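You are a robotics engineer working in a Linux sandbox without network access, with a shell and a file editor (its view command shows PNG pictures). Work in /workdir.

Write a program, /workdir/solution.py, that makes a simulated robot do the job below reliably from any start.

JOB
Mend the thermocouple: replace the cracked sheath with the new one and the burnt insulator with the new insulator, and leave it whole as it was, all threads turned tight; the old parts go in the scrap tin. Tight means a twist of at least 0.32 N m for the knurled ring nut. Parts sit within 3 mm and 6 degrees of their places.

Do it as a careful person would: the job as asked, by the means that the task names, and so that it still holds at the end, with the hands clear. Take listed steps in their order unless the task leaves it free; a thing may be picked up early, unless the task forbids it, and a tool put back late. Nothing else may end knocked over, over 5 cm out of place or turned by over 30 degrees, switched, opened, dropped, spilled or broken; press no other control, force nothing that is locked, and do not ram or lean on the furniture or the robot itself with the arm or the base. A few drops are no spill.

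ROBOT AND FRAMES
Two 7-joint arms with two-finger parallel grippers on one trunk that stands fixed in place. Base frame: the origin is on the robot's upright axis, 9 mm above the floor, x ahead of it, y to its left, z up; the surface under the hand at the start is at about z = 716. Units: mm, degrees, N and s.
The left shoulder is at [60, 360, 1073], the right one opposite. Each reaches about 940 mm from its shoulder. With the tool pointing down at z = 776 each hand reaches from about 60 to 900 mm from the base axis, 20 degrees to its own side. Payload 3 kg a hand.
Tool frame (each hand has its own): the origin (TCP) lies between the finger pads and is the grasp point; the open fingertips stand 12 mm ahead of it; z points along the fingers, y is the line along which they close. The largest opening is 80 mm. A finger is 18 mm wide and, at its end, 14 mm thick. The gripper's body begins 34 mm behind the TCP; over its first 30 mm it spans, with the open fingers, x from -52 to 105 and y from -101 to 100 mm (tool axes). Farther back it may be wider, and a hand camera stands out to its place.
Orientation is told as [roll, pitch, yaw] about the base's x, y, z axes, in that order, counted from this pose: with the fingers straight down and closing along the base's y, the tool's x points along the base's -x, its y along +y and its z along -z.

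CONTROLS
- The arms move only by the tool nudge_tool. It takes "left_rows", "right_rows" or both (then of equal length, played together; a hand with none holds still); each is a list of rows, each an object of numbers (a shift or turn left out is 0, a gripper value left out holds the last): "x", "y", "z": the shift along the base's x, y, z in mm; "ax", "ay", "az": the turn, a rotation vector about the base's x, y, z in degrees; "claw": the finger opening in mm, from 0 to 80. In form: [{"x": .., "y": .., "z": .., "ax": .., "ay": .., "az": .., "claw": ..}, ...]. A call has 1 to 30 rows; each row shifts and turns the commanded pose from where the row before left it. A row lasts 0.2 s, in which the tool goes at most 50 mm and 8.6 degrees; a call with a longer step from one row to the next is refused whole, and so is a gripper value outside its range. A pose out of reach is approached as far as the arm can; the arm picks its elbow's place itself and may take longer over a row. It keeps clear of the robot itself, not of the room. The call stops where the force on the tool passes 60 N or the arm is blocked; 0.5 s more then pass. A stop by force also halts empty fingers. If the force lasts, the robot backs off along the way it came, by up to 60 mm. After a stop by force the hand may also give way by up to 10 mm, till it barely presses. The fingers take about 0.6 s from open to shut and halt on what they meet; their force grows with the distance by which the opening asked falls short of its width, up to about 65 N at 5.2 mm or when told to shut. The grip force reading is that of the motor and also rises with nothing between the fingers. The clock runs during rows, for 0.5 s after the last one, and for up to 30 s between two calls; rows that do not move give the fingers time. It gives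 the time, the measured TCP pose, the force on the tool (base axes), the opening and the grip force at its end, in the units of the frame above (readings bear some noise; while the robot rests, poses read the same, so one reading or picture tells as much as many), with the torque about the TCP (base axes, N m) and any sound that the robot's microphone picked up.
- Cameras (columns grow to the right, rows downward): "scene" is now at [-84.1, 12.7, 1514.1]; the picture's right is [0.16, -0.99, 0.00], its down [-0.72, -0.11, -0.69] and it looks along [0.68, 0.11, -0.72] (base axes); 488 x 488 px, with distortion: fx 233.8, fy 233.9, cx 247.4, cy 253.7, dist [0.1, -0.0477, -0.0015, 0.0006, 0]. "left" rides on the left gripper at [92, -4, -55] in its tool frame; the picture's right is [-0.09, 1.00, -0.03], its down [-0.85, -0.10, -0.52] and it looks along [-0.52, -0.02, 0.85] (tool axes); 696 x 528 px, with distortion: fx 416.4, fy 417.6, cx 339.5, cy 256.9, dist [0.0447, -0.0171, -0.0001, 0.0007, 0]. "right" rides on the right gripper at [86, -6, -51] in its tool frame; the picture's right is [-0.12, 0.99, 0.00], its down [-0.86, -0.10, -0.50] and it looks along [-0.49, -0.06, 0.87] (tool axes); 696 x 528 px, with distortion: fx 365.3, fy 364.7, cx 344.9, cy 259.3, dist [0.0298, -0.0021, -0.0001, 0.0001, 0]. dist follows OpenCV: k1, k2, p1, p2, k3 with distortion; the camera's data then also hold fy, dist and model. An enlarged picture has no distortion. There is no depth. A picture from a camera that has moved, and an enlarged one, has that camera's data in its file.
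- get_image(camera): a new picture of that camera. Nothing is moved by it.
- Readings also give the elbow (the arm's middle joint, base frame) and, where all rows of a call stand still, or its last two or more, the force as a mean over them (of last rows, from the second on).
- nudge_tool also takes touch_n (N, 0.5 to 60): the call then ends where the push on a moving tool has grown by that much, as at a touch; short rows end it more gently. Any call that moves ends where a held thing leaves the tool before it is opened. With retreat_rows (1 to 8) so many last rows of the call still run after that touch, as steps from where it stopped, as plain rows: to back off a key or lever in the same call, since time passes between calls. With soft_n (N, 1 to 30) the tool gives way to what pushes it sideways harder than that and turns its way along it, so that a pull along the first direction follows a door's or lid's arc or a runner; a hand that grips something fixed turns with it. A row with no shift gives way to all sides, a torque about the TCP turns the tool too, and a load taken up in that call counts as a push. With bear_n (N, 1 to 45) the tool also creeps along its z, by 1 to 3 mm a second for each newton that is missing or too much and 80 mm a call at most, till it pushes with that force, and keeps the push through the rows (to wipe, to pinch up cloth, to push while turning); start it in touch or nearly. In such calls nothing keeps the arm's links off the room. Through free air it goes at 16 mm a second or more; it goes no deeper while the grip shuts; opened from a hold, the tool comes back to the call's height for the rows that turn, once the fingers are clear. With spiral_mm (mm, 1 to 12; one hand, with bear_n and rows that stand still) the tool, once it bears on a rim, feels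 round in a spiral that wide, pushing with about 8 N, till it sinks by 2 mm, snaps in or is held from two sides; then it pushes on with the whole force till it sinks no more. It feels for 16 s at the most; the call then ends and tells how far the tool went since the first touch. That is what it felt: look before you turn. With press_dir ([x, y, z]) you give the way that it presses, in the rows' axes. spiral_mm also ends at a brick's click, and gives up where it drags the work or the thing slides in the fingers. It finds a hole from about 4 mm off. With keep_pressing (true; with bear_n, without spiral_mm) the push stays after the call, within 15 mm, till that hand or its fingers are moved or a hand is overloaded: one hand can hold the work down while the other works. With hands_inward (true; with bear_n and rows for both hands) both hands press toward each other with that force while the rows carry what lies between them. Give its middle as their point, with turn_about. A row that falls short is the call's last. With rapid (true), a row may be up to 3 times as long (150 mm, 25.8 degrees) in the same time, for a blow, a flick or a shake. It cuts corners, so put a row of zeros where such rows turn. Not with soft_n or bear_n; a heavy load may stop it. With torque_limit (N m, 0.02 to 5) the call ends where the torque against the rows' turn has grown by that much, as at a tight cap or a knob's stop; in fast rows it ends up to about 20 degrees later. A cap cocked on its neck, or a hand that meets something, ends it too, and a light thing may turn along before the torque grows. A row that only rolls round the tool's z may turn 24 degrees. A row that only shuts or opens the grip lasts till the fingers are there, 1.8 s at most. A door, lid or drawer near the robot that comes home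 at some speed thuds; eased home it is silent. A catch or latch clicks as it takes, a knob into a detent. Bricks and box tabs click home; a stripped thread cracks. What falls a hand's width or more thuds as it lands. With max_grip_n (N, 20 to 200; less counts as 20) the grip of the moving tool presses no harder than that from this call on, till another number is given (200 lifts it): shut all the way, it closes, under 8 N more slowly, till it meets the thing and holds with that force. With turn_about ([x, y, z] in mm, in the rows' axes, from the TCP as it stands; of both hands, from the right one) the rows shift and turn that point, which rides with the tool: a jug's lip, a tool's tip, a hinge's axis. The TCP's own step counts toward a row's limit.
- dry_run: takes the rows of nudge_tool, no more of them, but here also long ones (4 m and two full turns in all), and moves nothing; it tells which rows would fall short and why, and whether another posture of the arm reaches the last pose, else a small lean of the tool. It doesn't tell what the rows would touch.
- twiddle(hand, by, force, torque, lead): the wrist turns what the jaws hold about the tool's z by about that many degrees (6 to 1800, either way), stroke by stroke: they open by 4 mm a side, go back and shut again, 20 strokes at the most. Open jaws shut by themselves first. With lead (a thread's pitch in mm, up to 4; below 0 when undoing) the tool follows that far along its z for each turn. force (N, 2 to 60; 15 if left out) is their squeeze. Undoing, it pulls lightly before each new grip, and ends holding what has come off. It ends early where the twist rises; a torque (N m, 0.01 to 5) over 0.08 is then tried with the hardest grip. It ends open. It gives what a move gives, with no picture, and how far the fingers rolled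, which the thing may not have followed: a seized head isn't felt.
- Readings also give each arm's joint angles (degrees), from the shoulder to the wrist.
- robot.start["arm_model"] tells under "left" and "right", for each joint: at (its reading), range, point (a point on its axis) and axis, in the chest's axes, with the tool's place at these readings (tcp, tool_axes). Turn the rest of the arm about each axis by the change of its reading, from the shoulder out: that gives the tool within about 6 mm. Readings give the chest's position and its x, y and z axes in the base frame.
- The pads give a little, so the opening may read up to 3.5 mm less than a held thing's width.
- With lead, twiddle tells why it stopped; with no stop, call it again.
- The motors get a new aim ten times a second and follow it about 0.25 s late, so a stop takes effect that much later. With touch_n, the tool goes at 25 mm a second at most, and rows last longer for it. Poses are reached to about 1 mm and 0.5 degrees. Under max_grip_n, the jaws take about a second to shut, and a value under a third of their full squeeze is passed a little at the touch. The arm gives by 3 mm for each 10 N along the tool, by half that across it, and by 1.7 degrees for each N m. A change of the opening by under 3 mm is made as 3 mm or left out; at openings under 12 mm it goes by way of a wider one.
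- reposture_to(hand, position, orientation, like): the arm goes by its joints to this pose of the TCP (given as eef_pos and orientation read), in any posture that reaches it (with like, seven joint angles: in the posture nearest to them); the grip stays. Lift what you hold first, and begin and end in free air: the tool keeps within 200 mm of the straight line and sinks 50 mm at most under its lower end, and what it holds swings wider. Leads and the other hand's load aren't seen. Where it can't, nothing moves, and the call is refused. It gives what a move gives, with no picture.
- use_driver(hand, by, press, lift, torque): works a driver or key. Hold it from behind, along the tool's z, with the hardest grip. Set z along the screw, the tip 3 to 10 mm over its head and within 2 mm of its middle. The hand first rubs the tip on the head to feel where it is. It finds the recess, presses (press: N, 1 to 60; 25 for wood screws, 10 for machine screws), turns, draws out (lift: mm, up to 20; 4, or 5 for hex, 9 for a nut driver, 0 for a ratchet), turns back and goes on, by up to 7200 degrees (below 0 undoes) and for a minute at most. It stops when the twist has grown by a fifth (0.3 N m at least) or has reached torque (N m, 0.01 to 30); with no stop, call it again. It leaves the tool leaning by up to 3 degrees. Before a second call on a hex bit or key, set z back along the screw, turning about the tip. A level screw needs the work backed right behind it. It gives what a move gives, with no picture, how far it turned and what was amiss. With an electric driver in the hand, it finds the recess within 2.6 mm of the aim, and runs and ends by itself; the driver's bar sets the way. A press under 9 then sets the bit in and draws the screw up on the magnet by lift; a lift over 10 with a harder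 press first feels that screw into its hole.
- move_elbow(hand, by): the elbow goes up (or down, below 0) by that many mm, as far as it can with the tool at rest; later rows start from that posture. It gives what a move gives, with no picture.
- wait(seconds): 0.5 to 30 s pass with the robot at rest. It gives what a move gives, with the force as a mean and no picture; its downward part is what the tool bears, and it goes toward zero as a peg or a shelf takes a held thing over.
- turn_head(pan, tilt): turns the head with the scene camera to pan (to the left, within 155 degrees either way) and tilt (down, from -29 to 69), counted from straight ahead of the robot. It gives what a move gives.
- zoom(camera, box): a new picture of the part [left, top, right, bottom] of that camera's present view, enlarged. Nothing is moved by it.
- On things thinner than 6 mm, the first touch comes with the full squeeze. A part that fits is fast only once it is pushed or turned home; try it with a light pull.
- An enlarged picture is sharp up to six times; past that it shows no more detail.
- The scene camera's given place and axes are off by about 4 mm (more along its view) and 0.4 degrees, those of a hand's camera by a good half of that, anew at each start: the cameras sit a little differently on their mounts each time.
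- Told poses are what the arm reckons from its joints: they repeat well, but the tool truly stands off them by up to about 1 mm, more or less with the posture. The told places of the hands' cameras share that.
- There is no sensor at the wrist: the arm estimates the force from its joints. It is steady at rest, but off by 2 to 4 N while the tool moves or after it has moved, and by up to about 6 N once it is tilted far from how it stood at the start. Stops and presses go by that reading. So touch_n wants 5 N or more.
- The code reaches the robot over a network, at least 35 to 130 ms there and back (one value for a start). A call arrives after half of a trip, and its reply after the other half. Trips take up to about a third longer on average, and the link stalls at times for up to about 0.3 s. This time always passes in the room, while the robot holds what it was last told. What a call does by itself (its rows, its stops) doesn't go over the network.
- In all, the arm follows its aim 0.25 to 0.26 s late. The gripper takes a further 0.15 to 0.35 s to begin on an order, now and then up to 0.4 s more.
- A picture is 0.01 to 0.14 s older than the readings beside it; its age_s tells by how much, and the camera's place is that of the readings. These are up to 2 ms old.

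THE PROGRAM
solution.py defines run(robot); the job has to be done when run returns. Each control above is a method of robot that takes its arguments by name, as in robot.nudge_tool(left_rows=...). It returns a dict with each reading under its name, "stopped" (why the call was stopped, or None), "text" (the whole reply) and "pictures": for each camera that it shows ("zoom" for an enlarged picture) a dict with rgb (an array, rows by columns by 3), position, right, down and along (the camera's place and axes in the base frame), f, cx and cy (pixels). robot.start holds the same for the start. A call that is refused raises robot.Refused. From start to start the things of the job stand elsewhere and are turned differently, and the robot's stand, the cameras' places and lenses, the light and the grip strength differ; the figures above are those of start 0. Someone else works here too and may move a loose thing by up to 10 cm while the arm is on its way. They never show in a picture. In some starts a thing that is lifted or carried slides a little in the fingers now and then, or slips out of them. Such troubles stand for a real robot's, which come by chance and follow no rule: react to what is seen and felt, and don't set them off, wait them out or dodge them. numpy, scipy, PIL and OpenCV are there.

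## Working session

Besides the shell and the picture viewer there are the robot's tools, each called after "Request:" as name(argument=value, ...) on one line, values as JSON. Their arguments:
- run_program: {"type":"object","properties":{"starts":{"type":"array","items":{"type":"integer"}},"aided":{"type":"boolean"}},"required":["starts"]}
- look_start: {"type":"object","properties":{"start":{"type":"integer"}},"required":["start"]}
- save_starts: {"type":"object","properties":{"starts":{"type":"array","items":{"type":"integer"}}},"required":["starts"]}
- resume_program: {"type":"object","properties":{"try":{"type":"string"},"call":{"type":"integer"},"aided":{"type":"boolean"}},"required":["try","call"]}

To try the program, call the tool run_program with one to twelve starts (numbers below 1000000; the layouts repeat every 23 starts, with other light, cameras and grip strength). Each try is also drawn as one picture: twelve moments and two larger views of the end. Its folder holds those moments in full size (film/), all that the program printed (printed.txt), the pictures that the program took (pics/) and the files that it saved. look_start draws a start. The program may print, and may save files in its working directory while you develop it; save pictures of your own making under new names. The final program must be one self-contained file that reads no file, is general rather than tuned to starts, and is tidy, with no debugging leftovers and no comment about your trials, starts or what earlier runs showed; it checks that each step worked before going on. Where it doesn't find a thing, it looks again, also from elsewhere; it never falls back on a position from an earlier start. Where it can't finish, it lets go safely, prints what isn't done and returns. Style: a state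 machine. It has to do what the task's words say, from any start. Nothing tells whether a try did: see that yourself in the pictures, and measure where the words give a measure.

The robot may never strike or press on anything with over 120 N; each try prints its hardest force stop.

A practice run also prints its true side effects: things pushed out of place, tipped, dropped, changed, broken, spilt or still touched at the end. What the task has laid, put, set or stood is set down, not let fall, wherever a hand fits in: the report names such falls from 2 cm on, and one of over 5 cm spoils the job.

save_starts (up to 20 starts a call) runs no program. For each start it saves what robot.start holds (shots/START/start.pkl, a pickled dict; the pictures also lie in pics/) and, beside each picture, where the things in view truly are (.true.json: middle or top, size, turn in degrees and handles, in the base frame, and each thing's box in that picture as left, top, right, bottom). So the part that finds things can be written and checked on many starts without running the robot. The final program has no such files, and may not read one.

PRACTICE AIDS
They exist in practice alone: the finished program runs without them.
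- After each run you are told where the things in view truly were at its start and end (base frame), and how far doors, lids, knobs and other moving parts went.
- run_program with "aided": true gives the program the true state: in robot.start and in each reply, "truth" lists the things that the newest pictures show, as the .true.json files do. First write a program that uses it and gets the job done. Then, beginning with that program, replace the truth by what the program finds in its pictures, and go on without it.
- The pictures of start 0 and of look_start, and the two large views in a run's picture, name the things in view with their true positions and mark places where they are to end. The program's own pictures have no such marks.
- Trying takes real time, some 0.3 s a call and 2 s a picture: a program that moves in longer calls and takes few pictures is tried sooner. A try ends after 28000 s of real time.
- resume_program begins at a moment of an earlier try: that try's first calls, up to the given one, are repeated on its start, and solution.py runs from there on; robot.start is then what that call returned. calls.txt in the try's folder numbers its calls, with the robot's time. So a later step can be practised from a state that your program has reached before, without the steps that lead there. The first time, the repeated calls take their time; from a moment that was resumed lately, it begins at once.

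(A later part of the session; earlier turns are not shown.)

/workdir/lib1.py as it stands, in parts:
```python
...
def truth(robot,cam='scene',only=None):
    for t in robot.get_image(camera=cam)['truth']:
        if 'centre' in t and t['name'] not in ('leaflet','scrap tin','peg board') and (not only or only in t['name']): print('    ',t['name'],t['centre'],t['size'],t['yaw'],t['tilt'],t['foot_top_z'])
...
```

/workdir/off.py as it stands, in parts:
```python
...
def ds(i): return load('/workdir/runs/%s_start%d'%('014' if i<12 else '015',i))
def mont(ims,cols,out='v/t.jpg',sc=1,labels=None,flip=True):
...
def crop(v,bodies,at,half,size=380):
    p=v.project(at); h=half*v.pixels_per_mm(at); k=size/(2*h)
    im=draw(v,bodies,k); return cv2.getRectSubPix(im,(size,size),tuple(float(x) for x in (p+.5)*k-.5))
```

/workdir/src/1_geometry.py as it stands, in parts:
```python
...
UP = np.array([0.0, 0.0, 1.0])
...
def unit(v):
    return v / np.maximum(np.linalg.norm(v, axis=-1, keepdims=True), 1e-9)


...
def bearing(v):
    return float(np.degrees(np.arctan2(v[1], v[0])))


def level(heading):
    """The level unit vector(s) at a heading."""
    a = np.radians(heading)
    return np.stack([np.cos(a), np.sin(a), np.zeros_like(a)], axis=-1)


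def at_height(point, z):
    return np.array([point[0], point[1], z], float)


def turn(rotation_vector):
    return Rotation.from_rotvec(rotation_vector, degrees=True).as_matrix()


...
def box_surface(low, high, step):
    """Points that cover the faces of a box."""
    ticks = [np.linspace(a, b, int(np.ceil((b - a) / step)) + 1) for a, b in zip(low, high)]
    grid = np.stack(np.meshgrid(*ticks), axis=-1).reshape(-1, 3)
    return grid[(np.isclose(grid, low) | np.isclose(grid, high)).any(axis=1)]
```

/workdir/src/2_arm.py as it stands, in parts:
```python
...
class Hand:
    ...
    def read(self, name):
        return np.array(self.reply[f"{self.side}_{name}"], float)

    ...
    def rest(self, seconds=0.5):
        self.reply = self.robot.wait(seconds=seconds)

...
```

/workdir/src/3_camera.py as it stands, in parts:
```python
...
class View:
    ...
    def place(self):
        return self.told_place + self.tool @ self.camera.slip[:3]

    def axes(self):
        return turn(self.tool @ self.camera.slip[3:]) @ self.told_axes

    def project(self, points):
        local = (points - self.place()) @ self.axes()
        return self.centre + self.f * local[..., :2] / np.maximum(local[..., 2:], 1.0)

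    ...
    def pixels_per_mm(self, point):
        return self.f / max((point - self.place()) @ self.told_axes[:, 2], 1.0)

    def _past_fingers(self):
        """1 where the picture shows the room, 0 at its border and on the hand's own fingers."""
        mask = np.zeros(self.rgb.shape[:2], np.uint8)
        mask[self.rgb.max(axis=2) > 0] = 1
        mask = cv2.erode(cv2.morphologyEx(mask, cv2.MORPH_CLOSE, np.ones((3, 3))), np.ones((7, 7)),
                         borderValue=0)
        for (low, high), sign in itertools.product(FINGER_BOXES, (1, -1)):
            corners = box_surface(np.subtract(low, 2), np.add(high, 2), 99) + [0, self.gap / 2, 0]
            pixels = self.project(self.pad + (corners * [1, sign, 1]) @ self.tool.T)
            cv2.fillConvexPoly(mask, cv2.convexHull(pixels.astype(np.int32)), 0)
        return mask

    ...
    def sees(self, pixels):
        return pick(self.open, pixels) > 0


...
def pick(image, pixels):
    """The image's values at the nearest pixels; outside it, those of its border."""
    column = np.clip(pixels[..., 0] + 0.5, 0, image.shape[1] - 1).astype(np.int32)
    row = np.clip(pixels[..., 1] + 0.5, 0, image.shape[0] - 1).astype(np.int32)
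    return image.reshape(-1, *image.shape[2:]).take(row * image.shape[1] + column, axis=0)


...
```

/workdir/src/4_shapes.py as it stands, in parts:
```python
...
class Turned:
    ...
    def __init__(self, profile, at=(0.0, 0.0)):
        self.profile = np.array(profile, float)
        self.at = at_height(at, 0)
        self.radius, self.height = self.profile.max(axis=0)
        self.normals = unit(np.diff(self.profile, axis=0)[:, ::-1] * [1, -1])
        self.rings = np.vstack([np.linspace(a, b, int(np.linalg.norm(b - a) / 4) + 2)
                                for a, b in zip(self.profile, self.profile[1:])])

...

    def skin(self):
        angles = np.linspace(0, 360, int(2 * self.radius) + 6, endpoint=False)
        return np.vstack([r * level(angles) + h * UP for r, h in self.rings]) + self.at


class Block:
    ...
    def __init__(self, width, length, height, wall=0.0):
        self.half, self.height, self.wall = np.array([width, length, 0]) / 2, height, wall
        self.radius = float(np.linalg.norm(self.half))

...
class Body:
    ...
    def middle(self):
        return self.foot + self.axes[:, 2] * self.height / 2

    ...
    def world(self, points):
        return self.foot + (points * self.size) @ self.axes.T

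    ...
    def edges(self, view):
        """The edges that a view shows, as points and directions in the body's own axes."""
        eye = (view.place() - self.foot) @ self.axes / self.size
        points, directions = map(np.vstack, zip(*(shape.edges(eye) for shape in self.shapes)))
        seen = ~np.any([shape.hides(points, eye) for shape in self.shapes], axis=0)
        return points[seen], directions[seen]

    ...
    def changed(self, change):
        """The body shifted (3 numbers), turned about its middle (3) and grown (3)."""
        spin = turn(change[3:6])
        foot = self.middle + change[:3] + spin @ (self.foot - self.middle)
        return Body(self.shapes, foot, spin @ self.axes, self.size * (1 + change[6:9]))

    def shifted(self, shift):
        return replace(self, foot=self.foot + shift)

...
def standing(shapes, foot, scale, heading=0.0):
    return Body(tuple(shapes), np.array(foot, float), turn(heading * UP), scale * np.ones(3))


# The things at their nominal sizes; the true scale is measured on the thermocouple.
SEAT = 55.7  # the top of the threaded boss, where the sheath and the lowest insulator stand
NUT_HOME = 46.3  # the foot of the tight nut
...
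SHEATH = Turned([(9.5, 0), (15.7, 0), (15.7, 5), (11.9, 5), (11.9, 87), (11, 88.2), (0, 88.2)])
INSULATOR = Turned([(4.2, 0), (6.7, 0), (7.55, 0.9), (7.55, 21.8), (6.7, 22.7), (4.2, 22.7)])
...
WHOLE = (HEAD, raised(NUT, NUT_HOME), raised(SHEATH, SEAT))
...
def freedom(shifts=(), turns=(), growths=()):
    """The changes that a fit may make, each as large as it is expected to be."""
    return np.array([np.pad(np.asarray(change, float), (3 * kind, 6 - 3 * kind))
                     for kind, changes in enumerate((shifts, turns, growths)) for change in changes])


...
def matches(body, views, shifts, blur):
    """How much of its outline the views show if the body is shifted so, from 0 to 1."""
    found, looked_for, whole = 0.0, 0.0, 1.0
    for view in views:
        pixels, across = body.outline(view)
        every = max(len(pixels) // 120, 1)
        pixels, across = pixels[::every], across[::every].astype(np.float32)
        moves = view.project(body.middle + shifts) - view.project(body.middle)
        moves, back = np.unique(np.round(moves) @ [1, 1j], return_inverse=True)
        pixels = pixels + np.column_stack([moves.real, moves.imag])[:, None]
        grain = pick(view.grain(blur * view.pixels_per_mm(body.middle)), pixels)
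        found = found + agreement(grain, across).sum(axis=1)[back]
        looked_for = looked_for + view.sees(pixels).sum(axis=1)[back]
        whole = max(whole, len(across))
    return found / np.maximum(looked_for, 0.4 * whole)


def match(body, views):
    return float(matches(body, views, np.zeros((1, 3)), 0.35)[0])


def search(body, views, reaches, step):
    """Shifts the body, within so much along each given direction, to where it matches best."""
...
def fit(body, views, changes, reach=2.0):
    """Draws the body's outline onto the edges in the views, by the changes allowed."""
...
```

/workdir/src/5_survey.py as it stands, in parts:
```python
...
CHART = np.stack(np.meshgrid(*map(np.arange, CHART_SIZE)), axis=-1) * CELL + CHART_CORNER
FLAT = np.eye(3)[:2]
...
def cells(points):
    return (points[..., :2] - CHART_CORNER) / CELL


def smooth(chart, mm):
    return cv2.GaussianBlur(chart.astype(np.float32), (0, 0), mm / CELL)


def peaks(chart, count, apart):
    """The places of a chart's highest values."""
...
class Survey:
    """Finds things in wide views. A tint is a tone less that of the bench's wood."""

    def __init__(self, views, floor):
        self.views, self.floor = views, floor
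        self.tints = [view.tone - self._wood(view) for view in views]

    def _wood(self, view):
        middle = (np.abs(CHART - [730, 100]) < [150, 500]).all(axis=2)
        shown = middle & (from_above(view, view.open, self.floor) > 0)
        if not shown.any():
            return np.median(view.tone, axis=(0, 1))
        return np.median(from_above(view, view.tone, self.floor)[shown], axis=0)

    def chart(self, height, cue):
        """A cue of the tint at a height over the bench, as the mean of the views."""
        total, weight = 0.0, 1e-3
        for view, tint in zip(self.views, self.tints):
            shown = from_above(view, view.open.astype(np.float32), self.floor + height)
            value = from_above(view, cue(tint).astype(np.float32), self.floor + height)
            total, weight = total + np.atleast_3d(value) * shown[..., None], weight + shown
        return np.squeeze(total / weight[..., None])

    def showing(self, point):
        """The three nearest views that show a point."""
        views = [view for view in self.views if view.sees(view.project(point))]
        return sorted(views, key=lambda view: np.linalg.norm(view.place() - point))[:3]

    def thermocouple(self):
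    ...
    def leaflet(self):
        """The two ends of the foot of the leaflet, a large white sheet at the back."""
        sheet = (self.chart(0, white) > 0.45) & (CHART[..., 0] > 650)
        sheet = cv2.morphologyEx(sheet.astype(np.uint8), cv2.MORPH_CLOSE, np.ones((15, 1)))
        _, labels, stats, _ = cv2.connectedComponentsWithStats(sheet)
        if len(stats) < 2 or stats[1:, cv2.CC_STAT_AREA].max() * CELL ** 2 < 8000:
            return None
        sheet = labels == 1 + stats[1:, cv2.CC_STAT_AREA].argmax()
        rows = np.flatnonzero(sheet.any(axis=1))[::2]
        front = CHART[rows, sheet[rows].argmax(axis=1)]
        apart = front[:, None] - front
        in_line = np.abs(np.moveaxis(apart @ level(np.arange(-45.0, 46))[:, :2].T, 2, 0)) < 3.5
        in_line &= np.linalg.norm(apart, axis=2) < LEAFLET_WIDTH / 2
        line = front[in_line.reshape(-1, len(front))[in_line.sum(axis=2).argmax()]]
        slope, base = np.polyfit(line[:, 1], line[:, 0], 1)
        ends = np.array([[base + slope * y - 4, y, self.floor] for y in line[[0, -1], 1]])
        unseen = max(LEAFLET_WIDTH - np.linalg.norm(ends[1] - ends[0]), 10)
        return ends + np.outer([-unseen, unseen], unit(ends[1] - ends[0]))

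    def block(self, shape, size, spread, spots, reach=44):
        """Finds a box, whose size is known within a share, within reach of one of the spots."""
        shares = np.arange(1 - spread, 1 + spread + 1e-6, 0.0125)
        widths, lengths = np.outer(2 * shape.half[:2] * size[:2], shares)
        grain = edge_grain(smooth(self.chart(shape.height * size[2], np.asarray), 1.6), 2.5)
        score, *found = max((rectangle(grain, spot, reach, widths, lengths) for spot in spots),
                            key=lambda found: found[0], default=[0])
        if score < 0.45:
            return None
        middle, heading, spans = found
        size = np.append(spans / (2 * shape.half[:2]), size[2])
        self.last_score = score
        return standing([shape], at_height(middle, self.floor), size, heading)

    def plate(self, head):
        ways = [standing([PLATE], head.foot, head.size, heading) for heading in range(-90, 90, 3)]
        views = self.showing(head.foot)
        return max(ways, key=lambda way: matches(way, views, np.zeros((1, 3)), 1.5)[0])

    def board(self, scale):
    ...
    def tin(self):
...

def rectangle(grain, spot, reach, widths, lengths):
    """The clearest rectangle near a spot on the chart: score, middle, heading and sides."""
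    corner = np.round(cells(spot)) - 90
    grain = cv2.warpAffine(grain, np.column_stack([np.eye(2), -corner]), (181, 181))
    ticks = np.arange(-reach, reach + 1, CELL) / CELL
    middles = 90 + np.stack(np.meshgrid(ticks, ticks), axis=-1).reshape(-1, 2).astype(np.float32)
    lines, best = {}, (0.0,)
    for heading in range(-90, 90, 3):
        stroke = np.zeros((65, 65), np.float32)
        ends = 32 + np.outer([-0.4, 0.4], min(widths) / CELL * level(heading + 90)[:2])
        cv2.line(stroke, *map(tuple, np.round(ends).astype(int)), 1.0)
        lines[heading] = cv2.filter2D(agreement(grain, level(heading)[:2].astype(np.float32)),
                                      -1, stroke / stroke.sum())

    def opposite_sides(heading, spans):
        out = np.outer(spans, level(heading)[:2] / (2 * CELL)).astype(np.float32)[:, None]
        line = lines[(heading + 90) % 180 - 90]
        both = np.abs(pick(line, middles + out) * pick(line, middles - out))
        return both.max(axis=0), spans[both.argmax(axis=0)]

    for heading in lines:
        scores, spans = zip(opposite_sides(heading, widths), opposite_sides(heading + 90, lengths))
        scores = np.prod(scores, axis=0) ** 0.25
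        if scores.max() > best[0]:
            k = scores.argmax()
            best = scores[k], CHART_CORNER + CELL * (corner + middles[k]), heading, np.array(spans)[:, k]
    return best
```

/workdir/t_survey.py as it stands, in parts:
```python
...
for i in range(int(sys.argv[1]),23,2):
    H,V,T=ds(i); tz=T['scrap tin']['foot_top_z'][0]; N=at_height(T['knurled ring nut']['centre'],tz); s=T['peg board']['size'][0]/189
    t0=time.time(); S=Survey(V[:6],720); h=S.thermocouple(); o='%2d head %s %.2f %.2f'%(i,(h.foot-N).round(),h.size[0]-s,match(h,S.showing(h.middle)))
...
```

```bash
cd /workdir && python - <<'EOF'
s=open('src/5_survey.py').read()
s=s.replace("base + slope * y - 4,","base + slope * y - 12,").replace("        self.last_score = score\n","")
s=s.replace('''    def __init__(self, views, floor):
        self.views, self.floor = views, floor
        self.tints = [view.tone - self._wood(view) for view in views]
''','''    def __init__(self, views, floor, screens=()):
        self.views, self.floor, self.screens = views, floor, screens
        self.tints = {view: view.tone - self._wood(view) for view in views}
''')
s=s.replace("for view, tint in zip(self.views, self.tints):","for view, tint in self.tints.items():")
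s=s.replace('''        views = [view for view in self.views if view.sees(view.project(point))]
''','''        views = [view for view in self.views if view.sees(view.project(point))
                 and not any(body.hides(point, view) for body in self.screens)]
''')
s=s.replace('''

def rectangle(''','''
    def part(self, shape, scale, cue, ground):
        """The likeliest pose of a loose part, and its score. Ground charts where it may rest."""
        chart = self.chart(12, cue)
        spots = peaks((smooth(chart, 5) - smooth(chart, 20) - 0.1) * np.isfinite(ground), 6, 25)
        found = []
        for spot in spots:
            spot = at_height(spot, pick(ground, cells(spot)))
            views = self.showing(spot + 10 * UP)
            for body in locate(stances(shape, scale, spot), views, 14) if views else ():
                found.append((body, match(body, views) * self.colouring(body, views, cue)))
        self.found = found
        return max(found, key=lambda entry: entry[1], default=(None, 0.0))

    def colouring(self, body, views, cue):
        """How much more of a cue the views show on a body than just round it."""
        shares = []
        for view in views:
            inside = body.silhouette(view)
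            rim = np.ones((2 * int(6 * view.pixels_per_mm(body.middle)) + 1,) * 2)
            round_it = cv2.dilate(inside, rim) - inside
            shares.append(cue(self.tints[view][inside > 0]).mean()
                          - 0.5 * cue(self.tints[view][round_it > 0]).mean())
        return float(np.mean(shares))


def stances(shape, scale, spot):
    """The ways that a part can rest at a spot: on its foot, on its head, or on its side."""
    upright = standing([shape], spot, scale)
    ways = [upright] if shape is INSULATOR else [upright, resting(upright, 0, 180, spot)]
    return ways + [resting(upright, heading, 90, spot)
                   for heading in range(0, 180 if shape is INSULATOR else 360, 15)]


def resting(body, heading, tilt, spot):
    """An upright body tipped toward a heading, and laid with its middle over a spot."""
    body = replace(body, axes=turn(tilt * level(heading + 90)) @ body.axes)
    return body.shifted(spot - at_height(body.middle, body.skin()[:, 2].min()))


def locate(ways, views, reach):
    """Tries poses of a part, each shifted over the bench; the best three are fitted."""
    tried = []
    for body in ways:
        ahead = level(bearing(body.axes[:, 2]))
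        lengthwise = reach + 0.4 * body.height * abs(body.axes[:, 2] @ ahead)
        tried.append(search(body, views, [lengthwise * ahead, reach * np.cross(UP, ahead)],
                            1.5 + lengthwise / 40))
    tried.sort(key=lambda entry: -entry[1])
    changes = freedom(np.diag([3, 3, 1.5]), [6 * UP])
    return [fit(body, views, changes, 3) for body, _ in tried[:3]]


def rectangle(''',1)
open('src/5_survey.py','w').write(s)
s=open('src/4_shapes.py').read()
s=s.replace('''    def skin(self):
        return self.world(''','''    def local(self, points):
        return (points - self.foot) @ self.axes / self.size

    def hides(self, point, view):
        return any(shape.hides(self.local(point[None]), self.local(view.place()))[0]
                   for shape in self.shapes)

    def silhouette(self, view):
        """A mask of where the body is in a view."""
        mask = np.zeros_like(view.open)
        for shape in self.shapes:
            pixels = np.round(view.project(self.world(shape.skin()))).astype(np.int32)
            cv2.fillConvexPoly(mask, cv2.convexHull(pixels), 1)
        return mask

    def skin(self):
        return self.world(''')
s=s.replace("eye = (view.place() - self.foot) @ self.axes / self.size","eye = self.local(view.place())")
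open('src/4_shapes.py','w').write(s)
EOF
cat > t_part.py <<'EOF'
from off import *
ims=[]
for i in range(int(sys.argv[1]),23,2):
    H,V,T=ds(i); tz=T['scrap tin']['foot_top_z'][0]; N=at_height(T['knurled ring nut']['centre'],tz); s=T['peg board']['size'][0]/189
    h=standing(WHOLE,N,s); S=Survey(V[:6],tz,[h]); l=S.leaflet(); B=S.board(s); tin=S.tin()
    g=np.full(CHART.shape[:2],tz,np.float32)
    fill=lambda P,z: cv2.fillConvexPoly(g,cv2.convexHull(np.round(cells(P)).astype(np.int32)),float(z))
    fill(B.skin(),tz+13.5*s); fill(tin.skin(),np.inf); fill(S.plate(h).skin(),np.inf); fill(np.vstack([l,l+[500,0,0]]),np.inf); g[CHART[...,0]>980]=np.inf
    o='%2d'%i; t0=time.time()
    for n,sh in(('sheath',SHEATH),('insulator',INSULATOR)):
        b,sc=S.part(sh,s,white,g); t=V[5].truth.get(n,T[n])
        if not b: o+=' NO'; continue
        far=max([x for c,x in S.found if np.linalg.norm(c.middle-b.middle)>15]+[0]); oth=max([x for c,x in S.found if np.linalg.norm(c.middle-b.middle)<=15 and abs(c.tilt-b.tilt)>30]+[0])
        o+=' | %s %s tilt %.0f/%.0f score %.2f far %.2f other %.2f n%d'%(n,(b.middle-t['centre']).round(),b.tilt,t['tilt'],sc,far,oth,len(S.found)//3)
        fill(b.changed(np.array([0,0,0,0,0,0,.4,.4,0])).skin(),np.inf)
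    print(o,'%.1fs'%(time.time()-t0))
EOF
cat > par <<'EOF'
#!/bin/bash
export OMP_NUM_THREADS=1; ./py $1 0 > /tmp/o0 & ./py $1 1 >/tmp/o1; wait; sort -n -s /tmp/o0 /tmp/o1
EOF
chmod +x par; ./par t_part.py
```

```text
Traceback (most recent call last):
  File "/workdir/t_part.py", line 8, in <module>
    fill(B.skin(),tz+13.5*s); fill(tin.skin(),np.inf); fill(S.plate(h).skin(),np.inf); fill(np.vstack([l,l+[500,0,0]]),np.inf); g[CHART[...,0]>980]=np.inf
                                                            ~~~~~~~^^^
  File "/tmp/sol_off_3269.py", line 773, in plate
    return max(ways, key=lambda way: matches(way, views, np.zeros((1, 3)), 1.5)[0])
  File "/tmp/sol_off_3269.py", line 773, in <lambda>
    return max(ways, key=lambda way: matches(way, views, np.zeros((1, 3)), 1.5)[0])
                                     ~~~~~~~~~~~~~~~~~~~~~~~~~~~~~~~~~~~~~~~~~~^^^
IndexError: invalid index to scalar variable.
Traceback (most recent call last):
  File "/workdir/t_part.py", line 8, in <module>
    fill(B.skin(),tz+13.5*s); fill(tin.skin(),np.inf); fill(S.plate(h).skin(),np.inf); fill(np.vstack([l,l+[500,0,0]]),np.inf); g[CHART[...,0]>980]=np.inf
                                                            ~~~~~~~^^^
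  File "/tmp/sol_off_3270.py", line 773, in plate
    return max(ways, key=lambda way: matches(way, views, np.zeros((1, 3)), 1.5)[0])
  File "/tmp/sol_off_3270.py", line 773, in <lambda>
    return max(ways, key=lambda way: matches(way, views, np.zeros((1, 3)), 1.5)[0])
                                     ~~~~~~~~~~~~~~~~~~~~~~~~~~~~~~~~~~~~~~~~~~^^^
IndexError: invalid index to scalar variable.
```

```bash
cd /workdir && python - <<'EOF'
s=open('src/5_survey.py').read()
s=s.replace('''views, floor, screens=()):
        self.views, self.floor, self.screens = views, floor, screens''','''views, floor):
        self.views, self.floor = views, floor''')
s=s.replace("def showing(self, point):","def showing(self, point, screens=()):").replace("in self.screens)","in screens)").replace('that show a point."""','that show a point past the bodies that may screen it."""')
s=s.replace("cue, ground):","cue, ground, screens):").replace("self.showing(spot + 10 * UP)","self.showing(spot + 10 * UP, screens)")
open('src/5_survey.py','w').write(s)
s=open('src/4_shapes.py').read()
s=s.replace("found, looked_for, whole = 0.0, 0.0, 1.0","found, looked_for, whole = np.zeros(len(shifts)), 0.0, 1.0")
open('src/4_shapes.py','w').write(s)
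EOF
sed -i 's/Survey(V\[:6\],tz,\[h\])/Survey(V[:6],tz)/; s/white,g)/white,g,[h])/' t_part.py; ./par t_part.py
```

```text
 0 | sheath [-3. -0.  5.] tilt 0/0 score 0.33 far 0.09 other 0.22 n6 | insulator [-2.  1.  5.] tilt 0/0 score 0.46 far 0.09 other 0.08 n6 2.7s
 1 | sheath [-0.  1.  0.] tilt 0/0 score 0.50 far 0.22 other 0.31 n6 | insulator [1. 1. 2.] tilt 0/0 score 0.44 far 0.15 other 0.15 n6 2.1s
 2 | sheath [ 2. -2.  2.] tilt 0/0 score 0.43 far 0.10 other 0.23 n6 | insulator [ 2. -2.  1.] tilt 0/0 score 0.35 far 0.03 other 0.09 n6 1.9s
 3 | sheath [ 3.  0. -0.] tilt 0/0 score 0.45 far 0.03 other 0.29 n6 | insulator [ 3. -0. -1.] tilt 0/0 score 0.42 far 0.06 other 0.11 n6 2.4s
 4 | sheath [ -127. -1024.   -46.] tilt 90/0 score 0.09 far 0.09 other 0.00 n6 | insulator [2. 0. 1.] tilt 0/0 score 0.38 far 0.12 other 0.14 n6 2.0s
 5 | sheath [-2.  1.  3.] tilt 90/92 score 0.45 far 0.03 other 0.00 n6 | insulator [-155.  198.   -2.] tilt 90/0 score 0.18 far 0.11 other 0.00 n6 2.3s
 6 | sheath [-1. -1.  1.] tilt 0/0 score 0.37 far 0.06 other 0.25 n6 | insulator [ 1. -1.  0.] tilt 0/0 score 0.35 far 0.01 other 0.14 n6 1.8s
 7 | sheath [-2. -3. -0.] tilt 0/0 score 0.39 far 0.14 other 0.24 n6 | insulator [-4. -5.  1.] tilt 0/0 score 0.29 far 0.01 other 0.11 n6 2.0s
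 8 | sheath [ 5. -1. -0.] tilt 0/0 score 0.27 far 0.14 other 0.17 n6 | insulator [-305. -831.  -18.] tilt 90/0 score 0.16 far 0.16 other 0.00 n6 2.2s
 9 | sheath [ 2. -3.  2.] tilt 0/0 score 0.38 far 0.16 other 0.18 n6 | insulator [ 2. -3.  2.] tilt 0/0 score 0.18 far 0.15 other 0.09 n6 2.3s
10 | sheath [ 1. -2.  2.] tilt 0/0 score 0.41 far 0.07 other 0.26 n6 | insulator [-4. -4. -0.] tilt 0/0 score 0.31 far 0.08 other 0.13 n6 2.4s
11 | sheath [ 1. -2. -1.] tilt 0/0 score 0.44 far 0.32 other 0.26 n6 | insulator [ 3. -2. -1.] tilt 0/0 score 0.46 far 0.27 other 0.14 n6 2.3s
12 | sheath [-381. -733.  -30.] tilt 90/0 score 0.14 far 0.12 other 0.00 n6 | insulator [-317. -867.  -18.] tilt 90/0 score 0.13 far 0.10 other 0.00 n6 1.4s
13 | sheath [ 0. -2.  4.] tilt 0/0 score 0.51 far 0.17 other 0.28 n6 | insulator [ 1. -2.  3.] tilt 0/0 score 0.33 far 0.21 other 0.12 n6 1.9s
14 | sheath [-2. -2.  3.] tilt 0/0 score 0.56 far 0.38 other 0.23 n6 | insulator [-1. -2.  1.] tilt 0/0 score 0.51 far 0.38 other 0.14 n6 2.4s
15 | sheath [ 1. -1.  4.] tilt 0/0 score 0.49 far 0.07 other 0.25 n6 | insulator [ 3. -2.  2.] tilt 0/0 score 0.30 far 0.01 other 0.10 n6 2.6s
16 | sheath [ 0. -3.  1.] tilt 0/0 score 0.44 far 0.19 other 0.24 n6 | insulator [ 0. -2.  2.] tilt 0/0 score 0.45 far 0.17 other 0.06 n6 2.4s
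17 | sheath [ 1. -2.  0.] tilt 0/0 score 0.36 far 0.05 other 0.22 n6 | insulator [ 2. -1. -1.] tilt 0/0 score 0.30 far 0.10 other 0.10 n6 2.3s
18 | sheath [-4.  1.  2.] tilt 0/0 score 0.43 far 0.08 other 0.25 n6 | insulator [-2. -2. -1.] tilt 0/0 score 0.40 far 0.05 other 0.11 n6 2.2s
19 | sheath [ 0. -1.  0.] tilt 0/0 score 0.50 far 0.12 other 0.21 n6 | insulator [ 1. -0.  1.] tilt 90/90 score 0.18 far 0.10 other 0.00 n6 2.0s
20 | sheath [-0. -2. -1.] tilt 0/0 score 0.52 far 0.13 other 0.28 n6 | insulator [-286.  479.  -17.] tilt 90/0 score 0.13 far 0.08 other 0.00 n6 1.9s
21 | sheath [-4.  1.  3.] tilt 0/0 score 0.34 far 0.11 other 0.14 n6 | insulator [-4.  2.  2.] tilt 0/0 score 0.50 far 0.03 other 0.09 n6 2.5s
22 | sheath [-2. -0.  4.] tilt 0/0 score 0.45 far 0.20 other 0.27 n6 | insulator [-1. -0.  2.] tilt 0/0 score 0.26 far 0.16 other 0.10 n6 2.6s/tmp/sol_off_3292.py:817: RuntimeWarning: Mean of empty slice.
  shares.append(cue(self.tints[view][inside > 0]).mean()
numpy/_core/_methods.py:144: RuntimeWarning: invalid value encountered in divide
  ret = ret.dtype.type(ret / rcount)
/tmp/sol_off_3292.py:818: RuntimeWarning: Mean of empty slice.
  - 0.5 * cue(self.tints[view][round_it > 0]).mean())
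/tmp/sol_off_3293.py:817: RuntimeWarning: Mean of empty slice.
  shares.append(cue(self.tints[view][inside > 0]).mean()
numpy/_core/_methods.py:144: RuntimeWarning: invalid value encountered in divide
  ret = ret.dtype.type(ret / rcount)
/tmp/sol_off_3293.py:818: RuntimeWarning: Mean of empty slice.
  - 0.5 * cue(self.tints[view][round_it > 0]).mean())
```

```bash
cd /workdir && cat > /tmp/a.py <<'EOF'
from off import *
ims=[];L=[]
for i in (0,1,2,3,4,5,6,8,9,11,12,14,15,16,18,19,20,22):
    H,V,T=ds(i); tz=T['scrap tin']['foot_top_z'][0]
    S=Survey(V[:6],tz); c=S.chart(0,np.asarray); m=c.mean(axis=2,keepdims=True)
    ims.append(np.clip(128+150*m+500*(c-m),0,255).astype(np.uint8).transpose(1,0,2)); L.append(i)
mont(ims,4,sc=0.56,labels=L)
EOF
./py /tmp/a.py
```

```text
(no output)
```

View /workdir/v/t.jpg

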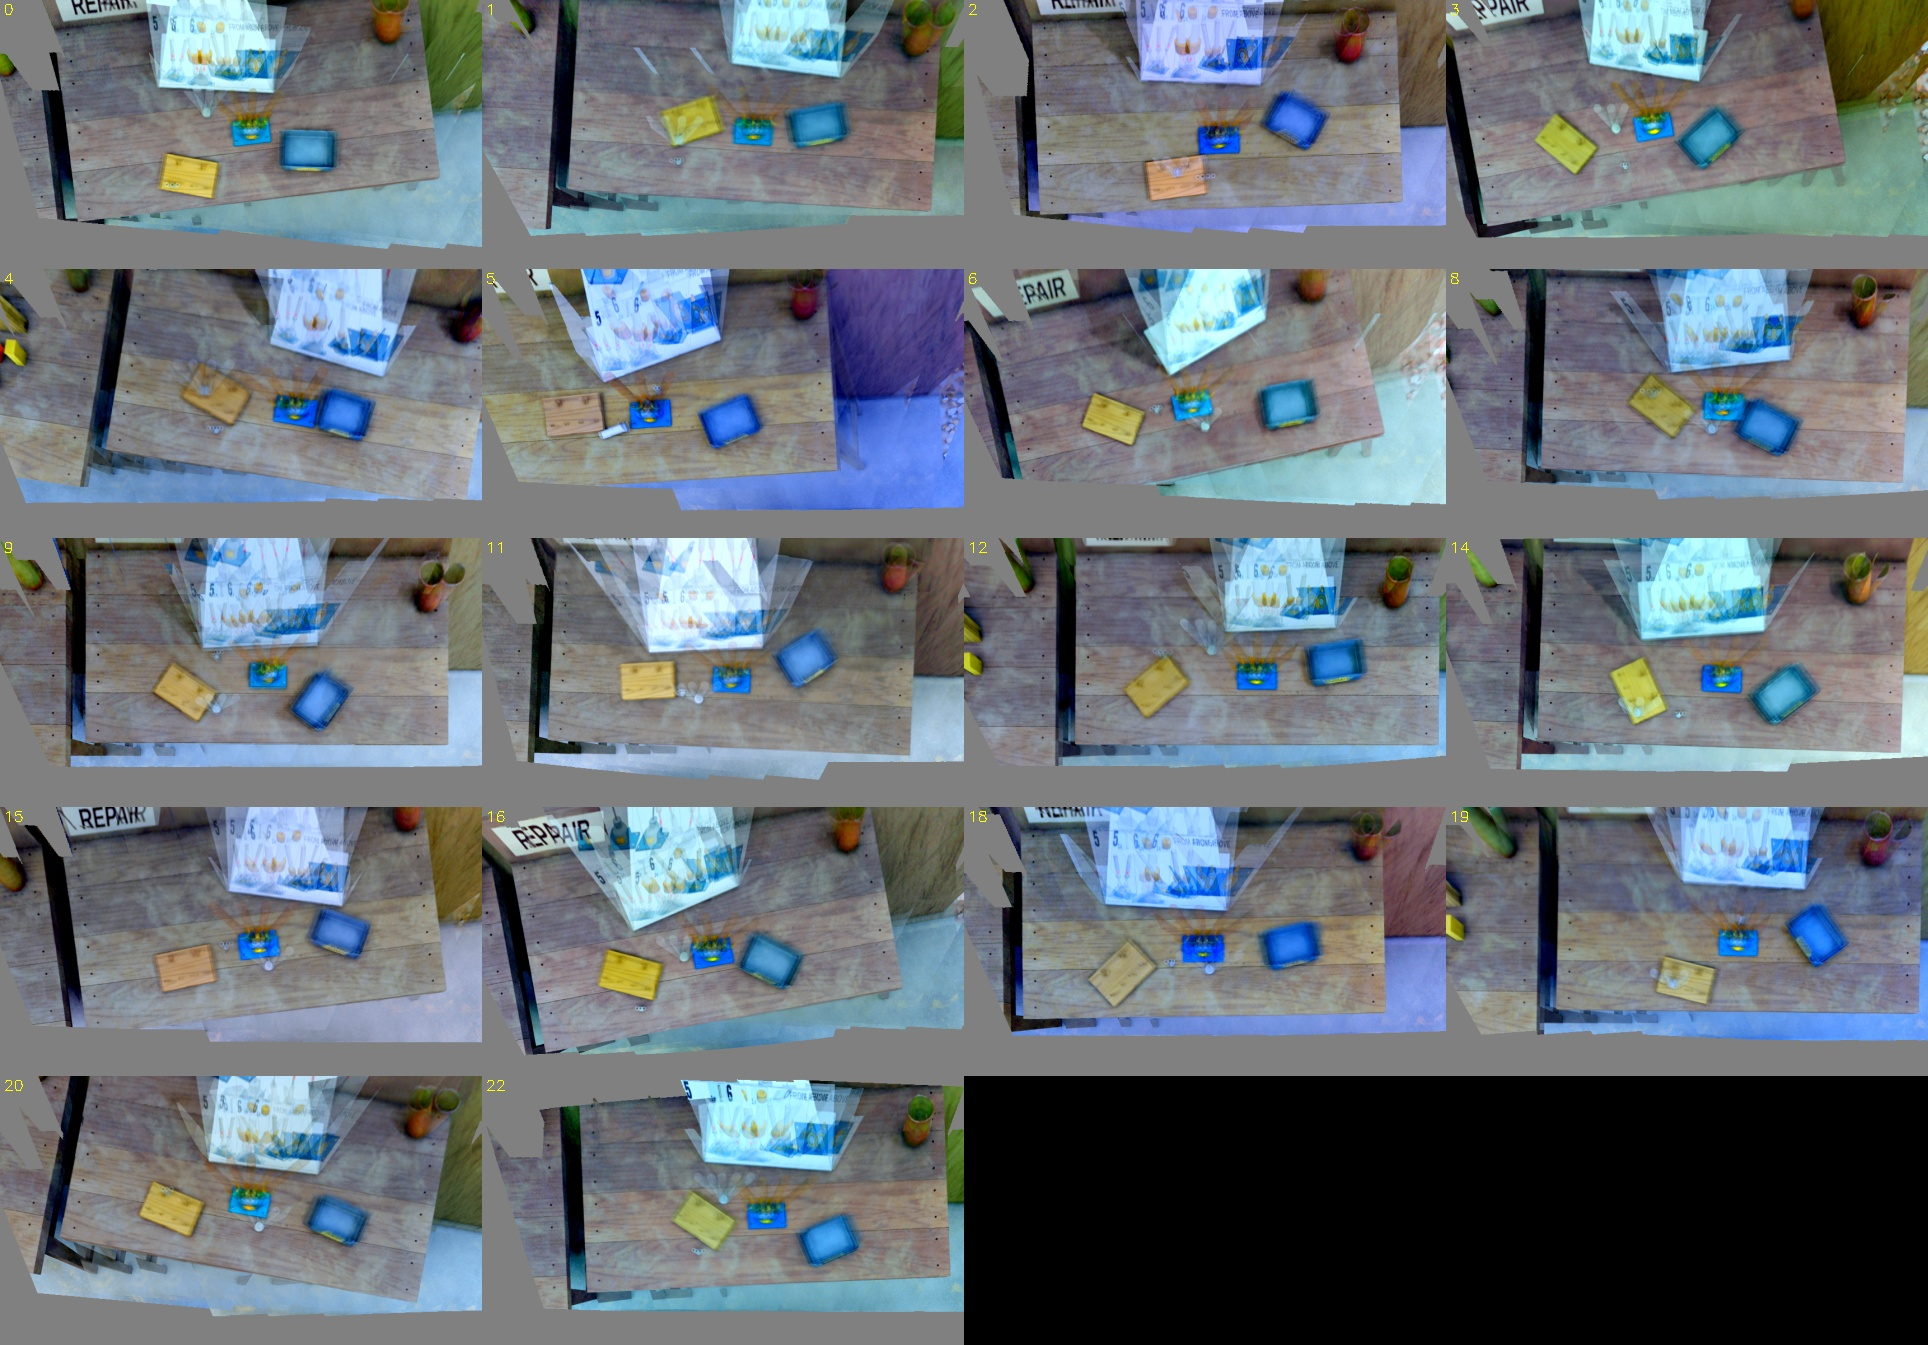

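```bash
cd /workdir && cat > /tmp/a.py <<'EOF'
from off import *
ims=[];L=[]
for i in (1,6,18):
    H,V,T=ds(i)
    for v in V[:2]:
        im=v.rgb.copy(); e=cv2.morphologyEx(v.open,cv2.MORPH_GRADIENT,np.ones((2,2)))>0; im[e]=(255,0,0); ims.append(im[250:])
mont(ims,2,sc=1.3)
EOF
./py /tmp/a.py
```

```text
(no output)
```

View /workdir/v/t.jpg

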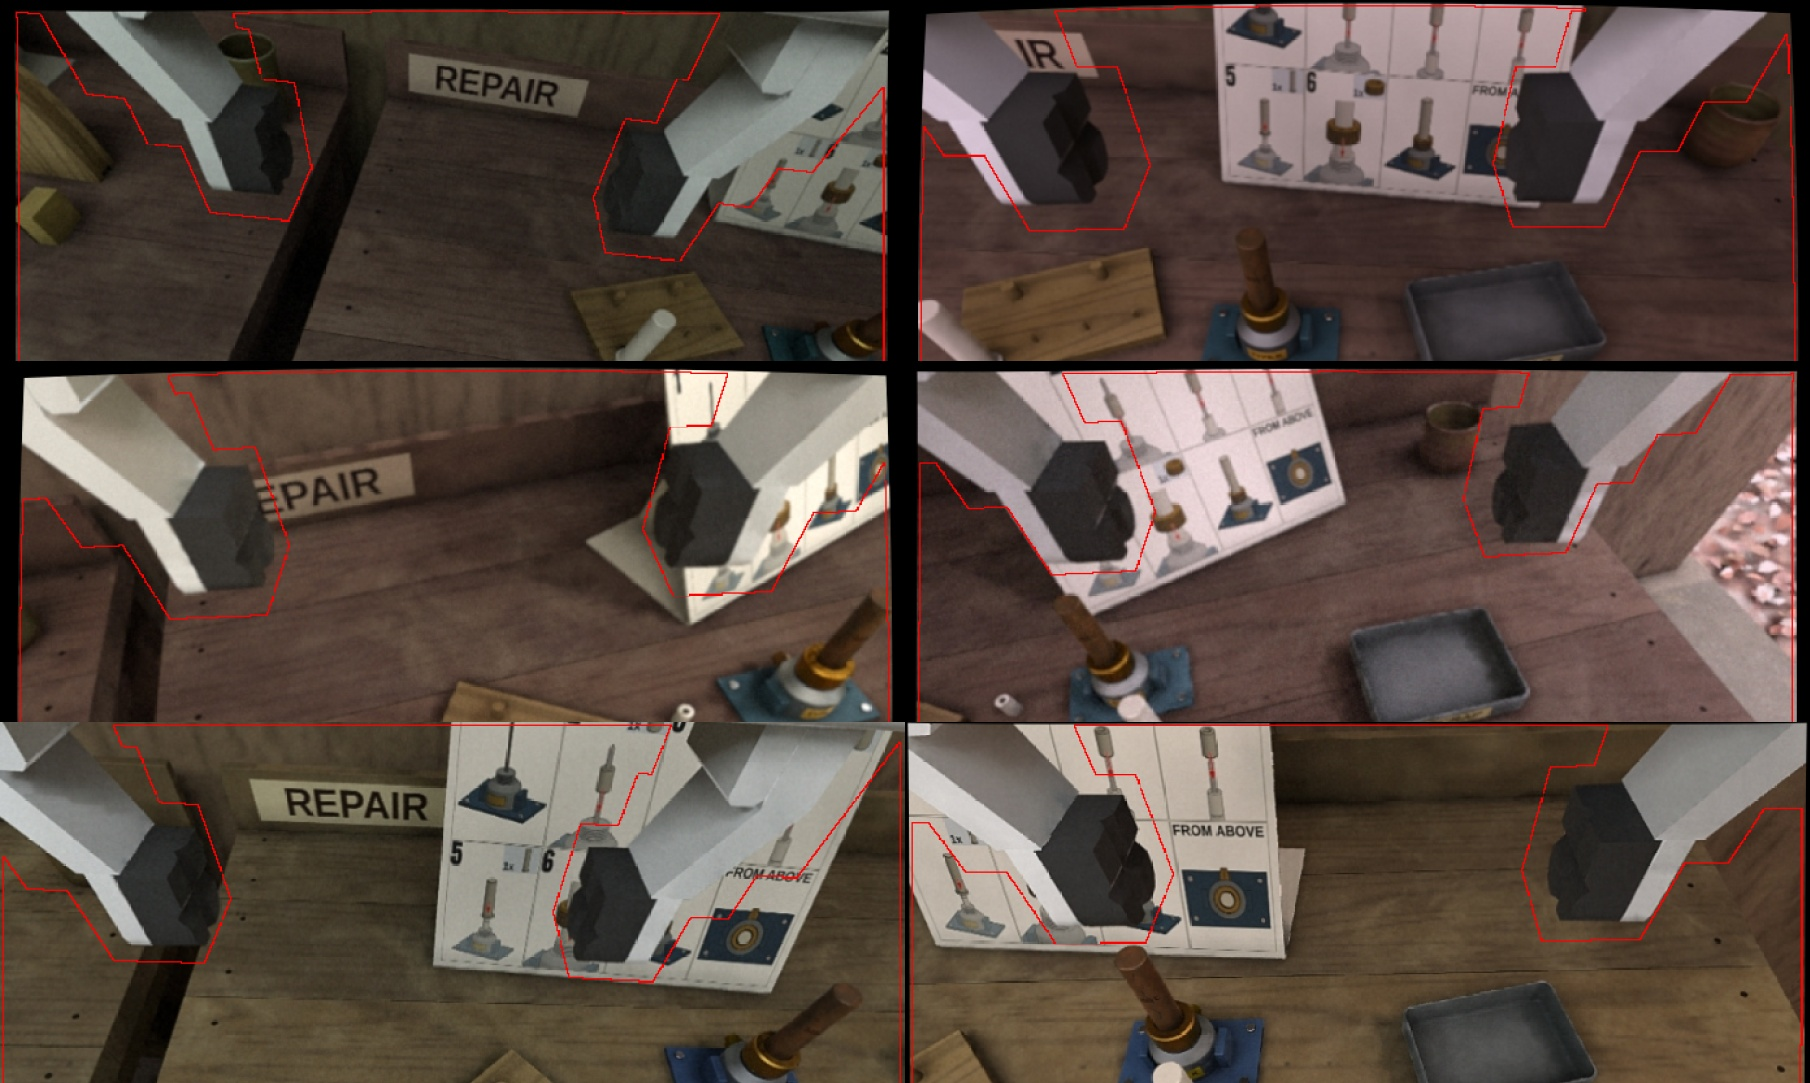

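```bash
cd /workdir && python - <<'EOF'
s=open('src/3_camera.py').read()
s=s.replace('''            corners = box_surface(np.subtract(low, 2), np.add(high, 2), 99) + [0, self.gap / 2, 0]
            pixels = self.project(self.pad + (corners * [1, sign, 1]) @ self.tool.T)
''','''            corners = box_surface(np.subtract(low, 2), np.add(high, [3, 6, 3]), 99)
            corners = (corners + [0, self.gap / 2, 0]) * [1, sign, 1]
            pixels = self.project(self.pad + corners @ self.tool.T)
''')
open('src/3_camera.py','w').write(s)
s=open('src/5_survey.py').read()
a=s.index('    def part(self'); b=s.index('def stances')
s=s[:a]+'''    def bench_top(self, middle):
        """Charts the top round its middle. Its front edge is the foremost long step in tint."""
        tint, sideways = self.chart(0, np.asarray), np.arange(-400.0, 401, 10)
        headings, depths = np.arange(-25.0, 25.1, 0.5), np.arange(150.0, 400, 2)
        steps = []
        for heading in headings:
            lines = middle - depths[:, None, None] * level(heading) \\
                + sideways[:, None] * level(heading + 90)
            before, behind = (pick(tint, cells(lines + d * level(heading))) for d in (-5, 5))
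            step = (before - behind) * before.any(axis=2, keepdims=True)
            steps.append(np.linalg.norm(np.clip(step, -0.15, 0.15).mean(axis=1), axis=1))
        heading, depth = np.unravel_index(np.argmax(steps), np.shape(steps))
        ahead, aside = ((CHART - middle[:2]) @ level(headings[heading] + a)[:2] for a in (0, 90))
        self.edge = headings[heading], depths[depth], np.max(steps), np.sort(np.max(steps, axis=0))[-30]
        return (ahead > 6 - depths[depth]) & (ahead < 320) & (np.abs(aside) < 590)

    def part(self, shape, scale, cue, ground, screens):
        """The likeliest pose of a loose part, and its score. Ground charts where it may rest."""
        charts = [self.chart(height, cue) for height in (8, 20, 34)]
        stands_out = np.max([smooth(chart, 5) - smooth(chart, 16) for chart in charts], axis=0)
        found = []
        for spot in peaks((stands_out - 0.08) * np.isfinite(ground), 8, 25):
            spot = at_height(spot, pick(ground, cells(spot)))
            views = self.showing(spot + 10 * UP, screens)
            for body in locate(stances(shape, scale, spot), views, 16, ground) if views else ():
                views = self.showing(body.middle, screens)
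                found.append((body, match(body, views) * self.colouring(body, views, cue)))
        self.found = found
        return max(found, key=lambda entry: entry[1], default=(None, 0.0))

    def colouring(self, body, views, cue):
        """How much more of a cue the views show on a body than just round it."""
        total = 0.0
        for view in views:
            inside, shown = body.silhouette(view), cue(self.tints[view])
            rim = np.ones((2 * int(6 * view.pixels_per_mm(body.middle)) + 1,) * 2)
            total += cv2.mean(shown, inside)[0]
            total -= cv2.mean(shown, cv2.dilate(inside, rim) - inside)[0]
        return total / max(len(views), 1)


'''+s[b:]
a=s.index('def locate'); b=s.index('def rectangle')
s=s[:a]+'''def locate(ways, views, reach, ground):
    """Tries poses of a part, each shifted over the ground; the best three are fitted."""
    tried = []
    for body in ways:
        ahead = level(bearing(body.axes[:, 2]))
        lengthwise = reach + 0.4 * body.height * abs(body.axes[:, 2] @ ahead)
        tried.append(search(body, views, [lengthwise * ahead, reach * np.cross(UP, ahead)],
                            1.2 + lengthwise / 35))
    tried.sort(key=lambda entry: -entry[1])
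    changes = freedom(np.diag([3, 3, 1]), [6 * UP])
    return [fit(settled(body, views, ground), views, changes, 3) for body, _ in tried[:3]]


def settled(body, views, ground):
    """The body moved along the line of sight until it rests on the ground."""
    sight = np.mean([unit(view.place() - body.middle) for view in views], axis=0)
    lowest = body.skin()[:, 2].min()
    for rise in np.arange(18.0, -18, -0.5):
        shift = sight * rise / sight[2]
        if -0.3 < pick(ground, cells(body.middle + shift)) - (lowest + rise) < 0.3:
            return search(body.shifted(shift), views, 4 * FLAT, 1)[0] if rise else body
    return body


'''+s[b:]
open('src/5_survey.py','w').write(s)
EOF
python - <<'EOF'
s=open('/workdir/t_part.py').read()
s=s.replace("g[CHART[...,0]>980]=np.inf","g[~S.bench_top(N)]=np.inf; scr=[h]").replace("o='%2d'%i","o='%2d %s'%(i,np.array(S.edge))").replace("white,g,[h])","white,g,scr)").replace("        fill(b.changed","        scr.append(b.changed(np.array([0,0,0,0,0,0,.2,.2,0.03]))); fill(b.changed")
open('/workdir/t_part.py','w').write(s)
EOF
./par t_part.py
```

```text
 0 [  7.   238.     0.22   0.08] | sheath [-3. -0.  4.] tilt 0/0 score 0.28 far 0.15 other 0.19 n8 | insulator [-2.  1.  3.] tilt 0/0 score 0.40 far 0.12 other 0.06 n8 4.8s
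 1 [ -3.5  238.     0.22   0.06] | sheath [-0.  1.  0.] tilt 0/0 score 0.49 far 0.14 other 0.31 n8 | insulator [1. 2. 2.] tilt 0/0 score 0.45 far 0.11 other 0.14 n8 4.4s
 2 [  2.   242.     0.19   0.07] | sheath [ 2. -2.  2.] tilt 0/0 score 0.42 far 0.13 other 0.21 n8 | insulator [ 2. -2.  1.] tilt 0/0 score 0.35 far 0.13 other 0.09 n8 4.3s
 3 [ 10.   236.     0.17   0.09] | sheath [ 2.  0. -0.] tilt 0/0 score 0.45 far 0.11 other 0.29 n8 | insulator [ 3. -0. -1.] tilt 0/0 score 0.43 far 0.12 other 0.10 n8 4.1s
 4 [ -8.5  244.     0.19   0.07] | sheath [1. 1. 0.] tilt 0/0 score 0.32 far 0.20 other 0.20 n8 | insulator [2. 0. 1.] tilt 0/0 score 0.37 far 0.10 other 0.14 n8 4.4s
 5 [  3.5  244.     0.13   0.06] | sheath [-2.  1.  3.] tilt 90/92 score 0.39 far 0.12 other 0.00 n8 | insulator [ 61. 143.  -3.] tilt 90/0 score 0.11 far 0.10 other 0.00 n8 4.4s
 6 [ 12.5  256.     0.15   0.08] | sheath [-1. -1.  1.] tilt 0/0 score 0.35 far 0.16 other 0.23 n8 | insulator [ 1. -1.  0.] tilt 0/0 score 0.33 far 0.11 other 0.13 n8 4.5s
 7 [ -4.   248.     0.26   0.07] | sheath [-2. -3. -0.] tilt 0/0 score 0.38 far 0.12 other 0.22 n8 | insulator [-4. -5.  1.] tilt 0/0 score 0.29 far 0.05 other 0.10 n8 4.8s
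 8 [ -2.   240.     0.21   0.07] | sheath [ 5. -1. -0.] tilt 0/0 score 0.25 far 0.15 other 0.16 n8 | insulator [ 5. -1.  1.] tilt 0/0 score 0.21 far 0.09 other 0.06 n8 4.9s
 9 [ -0.5  244.     0.25   0.07] | sheath [ 2. -3.  2.] tilt 0/0 score 0.36 far 0.12 other 0.17 n8 | insulator [ 2. -3.  1.] tilt 0/0 score 0.15 far 0.07 other 0.07 n8 4.7s
10 [ -5.   246.     0.26   0.08] | sheath [ 1. -2.  2.] tilt 0/0 score 0.41 far 0.08 other 0.25 n8 | insulator [-4. -4. -0.] tilt 0/0 score 0.29 far 0.08 other 0.12 n8 4.4s
11 [ -2.5  244.     0.22   0.08] | sheath [ 0. -2. -0.] tilt 0/0 score 0.44 far 0.15 other 0.25 n8 | insulator [ 3. -2. -1.] tilt 0/0 score 0.46 far 0.09 other 0.15 n8 4.6s
12 [  0.   248.     0.24   0.07] | sheath [-4. -2.  2.] tilt 0/0 score 0.25 far 0.22 other 0.19 n8 | insulator [-2. -3. -0.] tilt 0/0 score 0.18 far 0.08 other 0.05 n8 4.7s
13 [ 13.   246.     0.23   0.08] | sheath [ 0. -2.  4.] tilt 0/0 score 0.51 far 0.13 other 0.27 n8 | insulator [ 2. -2.  3.] tilt 0/0 score 0.32 far 0.10 other 0.11 n8 4.3s
14 [ -1.5  244.     0.26   0.07] | sheath [-2. -2.  3.] tilt 0/0 score 0.56 far 0.12 other 0.24 n8 | insulator [-1. -2.  1.] tilt 0/0 score 0.50 far 0.10 other 0.12 n8 4.6s
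15 [  7.   244.     0.21   0.07] | sheath [ 1. -1.  4.] tilt 0/0 score 0.47 far 0.15 other 0.23 n8 | insulator [ 3. -2.  1.] tilt 0/0 score 0.29 far 0.14 other 0.10 n8 4.5s
16 [ 10.5  238.     0.16   0.07] | sheath [ 0. -3.  1.] tilt 0/0 score 0.44 far 0.20 other 0.24 n8 | insulator [ 0. -2.  2.] tilt 0/0 score 0.45 far 0.12 other 0.00 n8 4.6s
17 [  7.5  244.     0.26   0.08] | sheath [ 1. -2.  0.] tilt 0/0 score 0.36 far 0.16 other 0.22 n8 | insulator [ 2. -1. -1.] tilt 0/0 score 0.29 far 0.10 other 0.10 n8 4.2s
18 [  1.   246.     0.16   0.06] | sheath [-4.  1.  2.] tilt 0/0 score 0.41 far 0.14 other 0.24 n8 | insulator [-2. -2. -1.] tilt 0/0 score 0.40 far 0.08 other 0.10 n8 4.3s
19 [ -0.5  246.     0.24   0.07] | sheath [ 0. -1.  0.] tilt 0/0 score 0.50 far 0.13 other 0.20 n8 | insulator [-1.  0.  1.] tilt 90/90 score 0.17 far 0.11 other 0.00 n8 4.4s
20 [-10.5  236.     0.24   0.08] | sheath [-0. -2. -1.] tilt 0/0 score 0.51 far 0.17 other 0.27 n8 | insulator [-0. -3. -2.] tilt 0/0 score 0.18 far 0.11 other 0.00 n8 4.4s
21 [  4.   246.     0.25   0.07] | sheath [-4.  1.  3.] tilt 0/0 score 0.33 far 0.13 other 0.12 n8 | insulator [-4.  2.  2.] tilt 0/0 score 0.49 far 0.11 other 0.08 n8 4.6s
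22 [  2.5  246.     0.18   0.07] | sheath [-2.  0.  4.] tilt 0/0 score 0.45 far 0.16 other 0.26 n8 | insulator [-1.  1.  3.] tilt 0/0 score 0.27 far 0.11 other 0.10 n8 4.5s
```

```bash
cd /workdir && cat > /tmp/a.py <<'EOF'
from off import *
ims=[]
for i,n in ((5,'insulator'),(19,'insulator'),(9,'insulator'),(12,'insulator'),(12,'sheath'),(20,'insulator')):
    H,V,T=ds(i); tz=T['scrap tin']['foot_top_z'][0]; S=Survey(V[:6],tz); P=np.array(T[n]['centre'])
    vs=S.showing(P); vs=(vs+vs)[:3]+[V[-1] if n=='insulator' else V[-2]]
    ims+=[crop(v,[],P,55,240) for v in vs]
mont(ims,8)
EOF
./py /tmp/a.py
```

```text
(no output)
```

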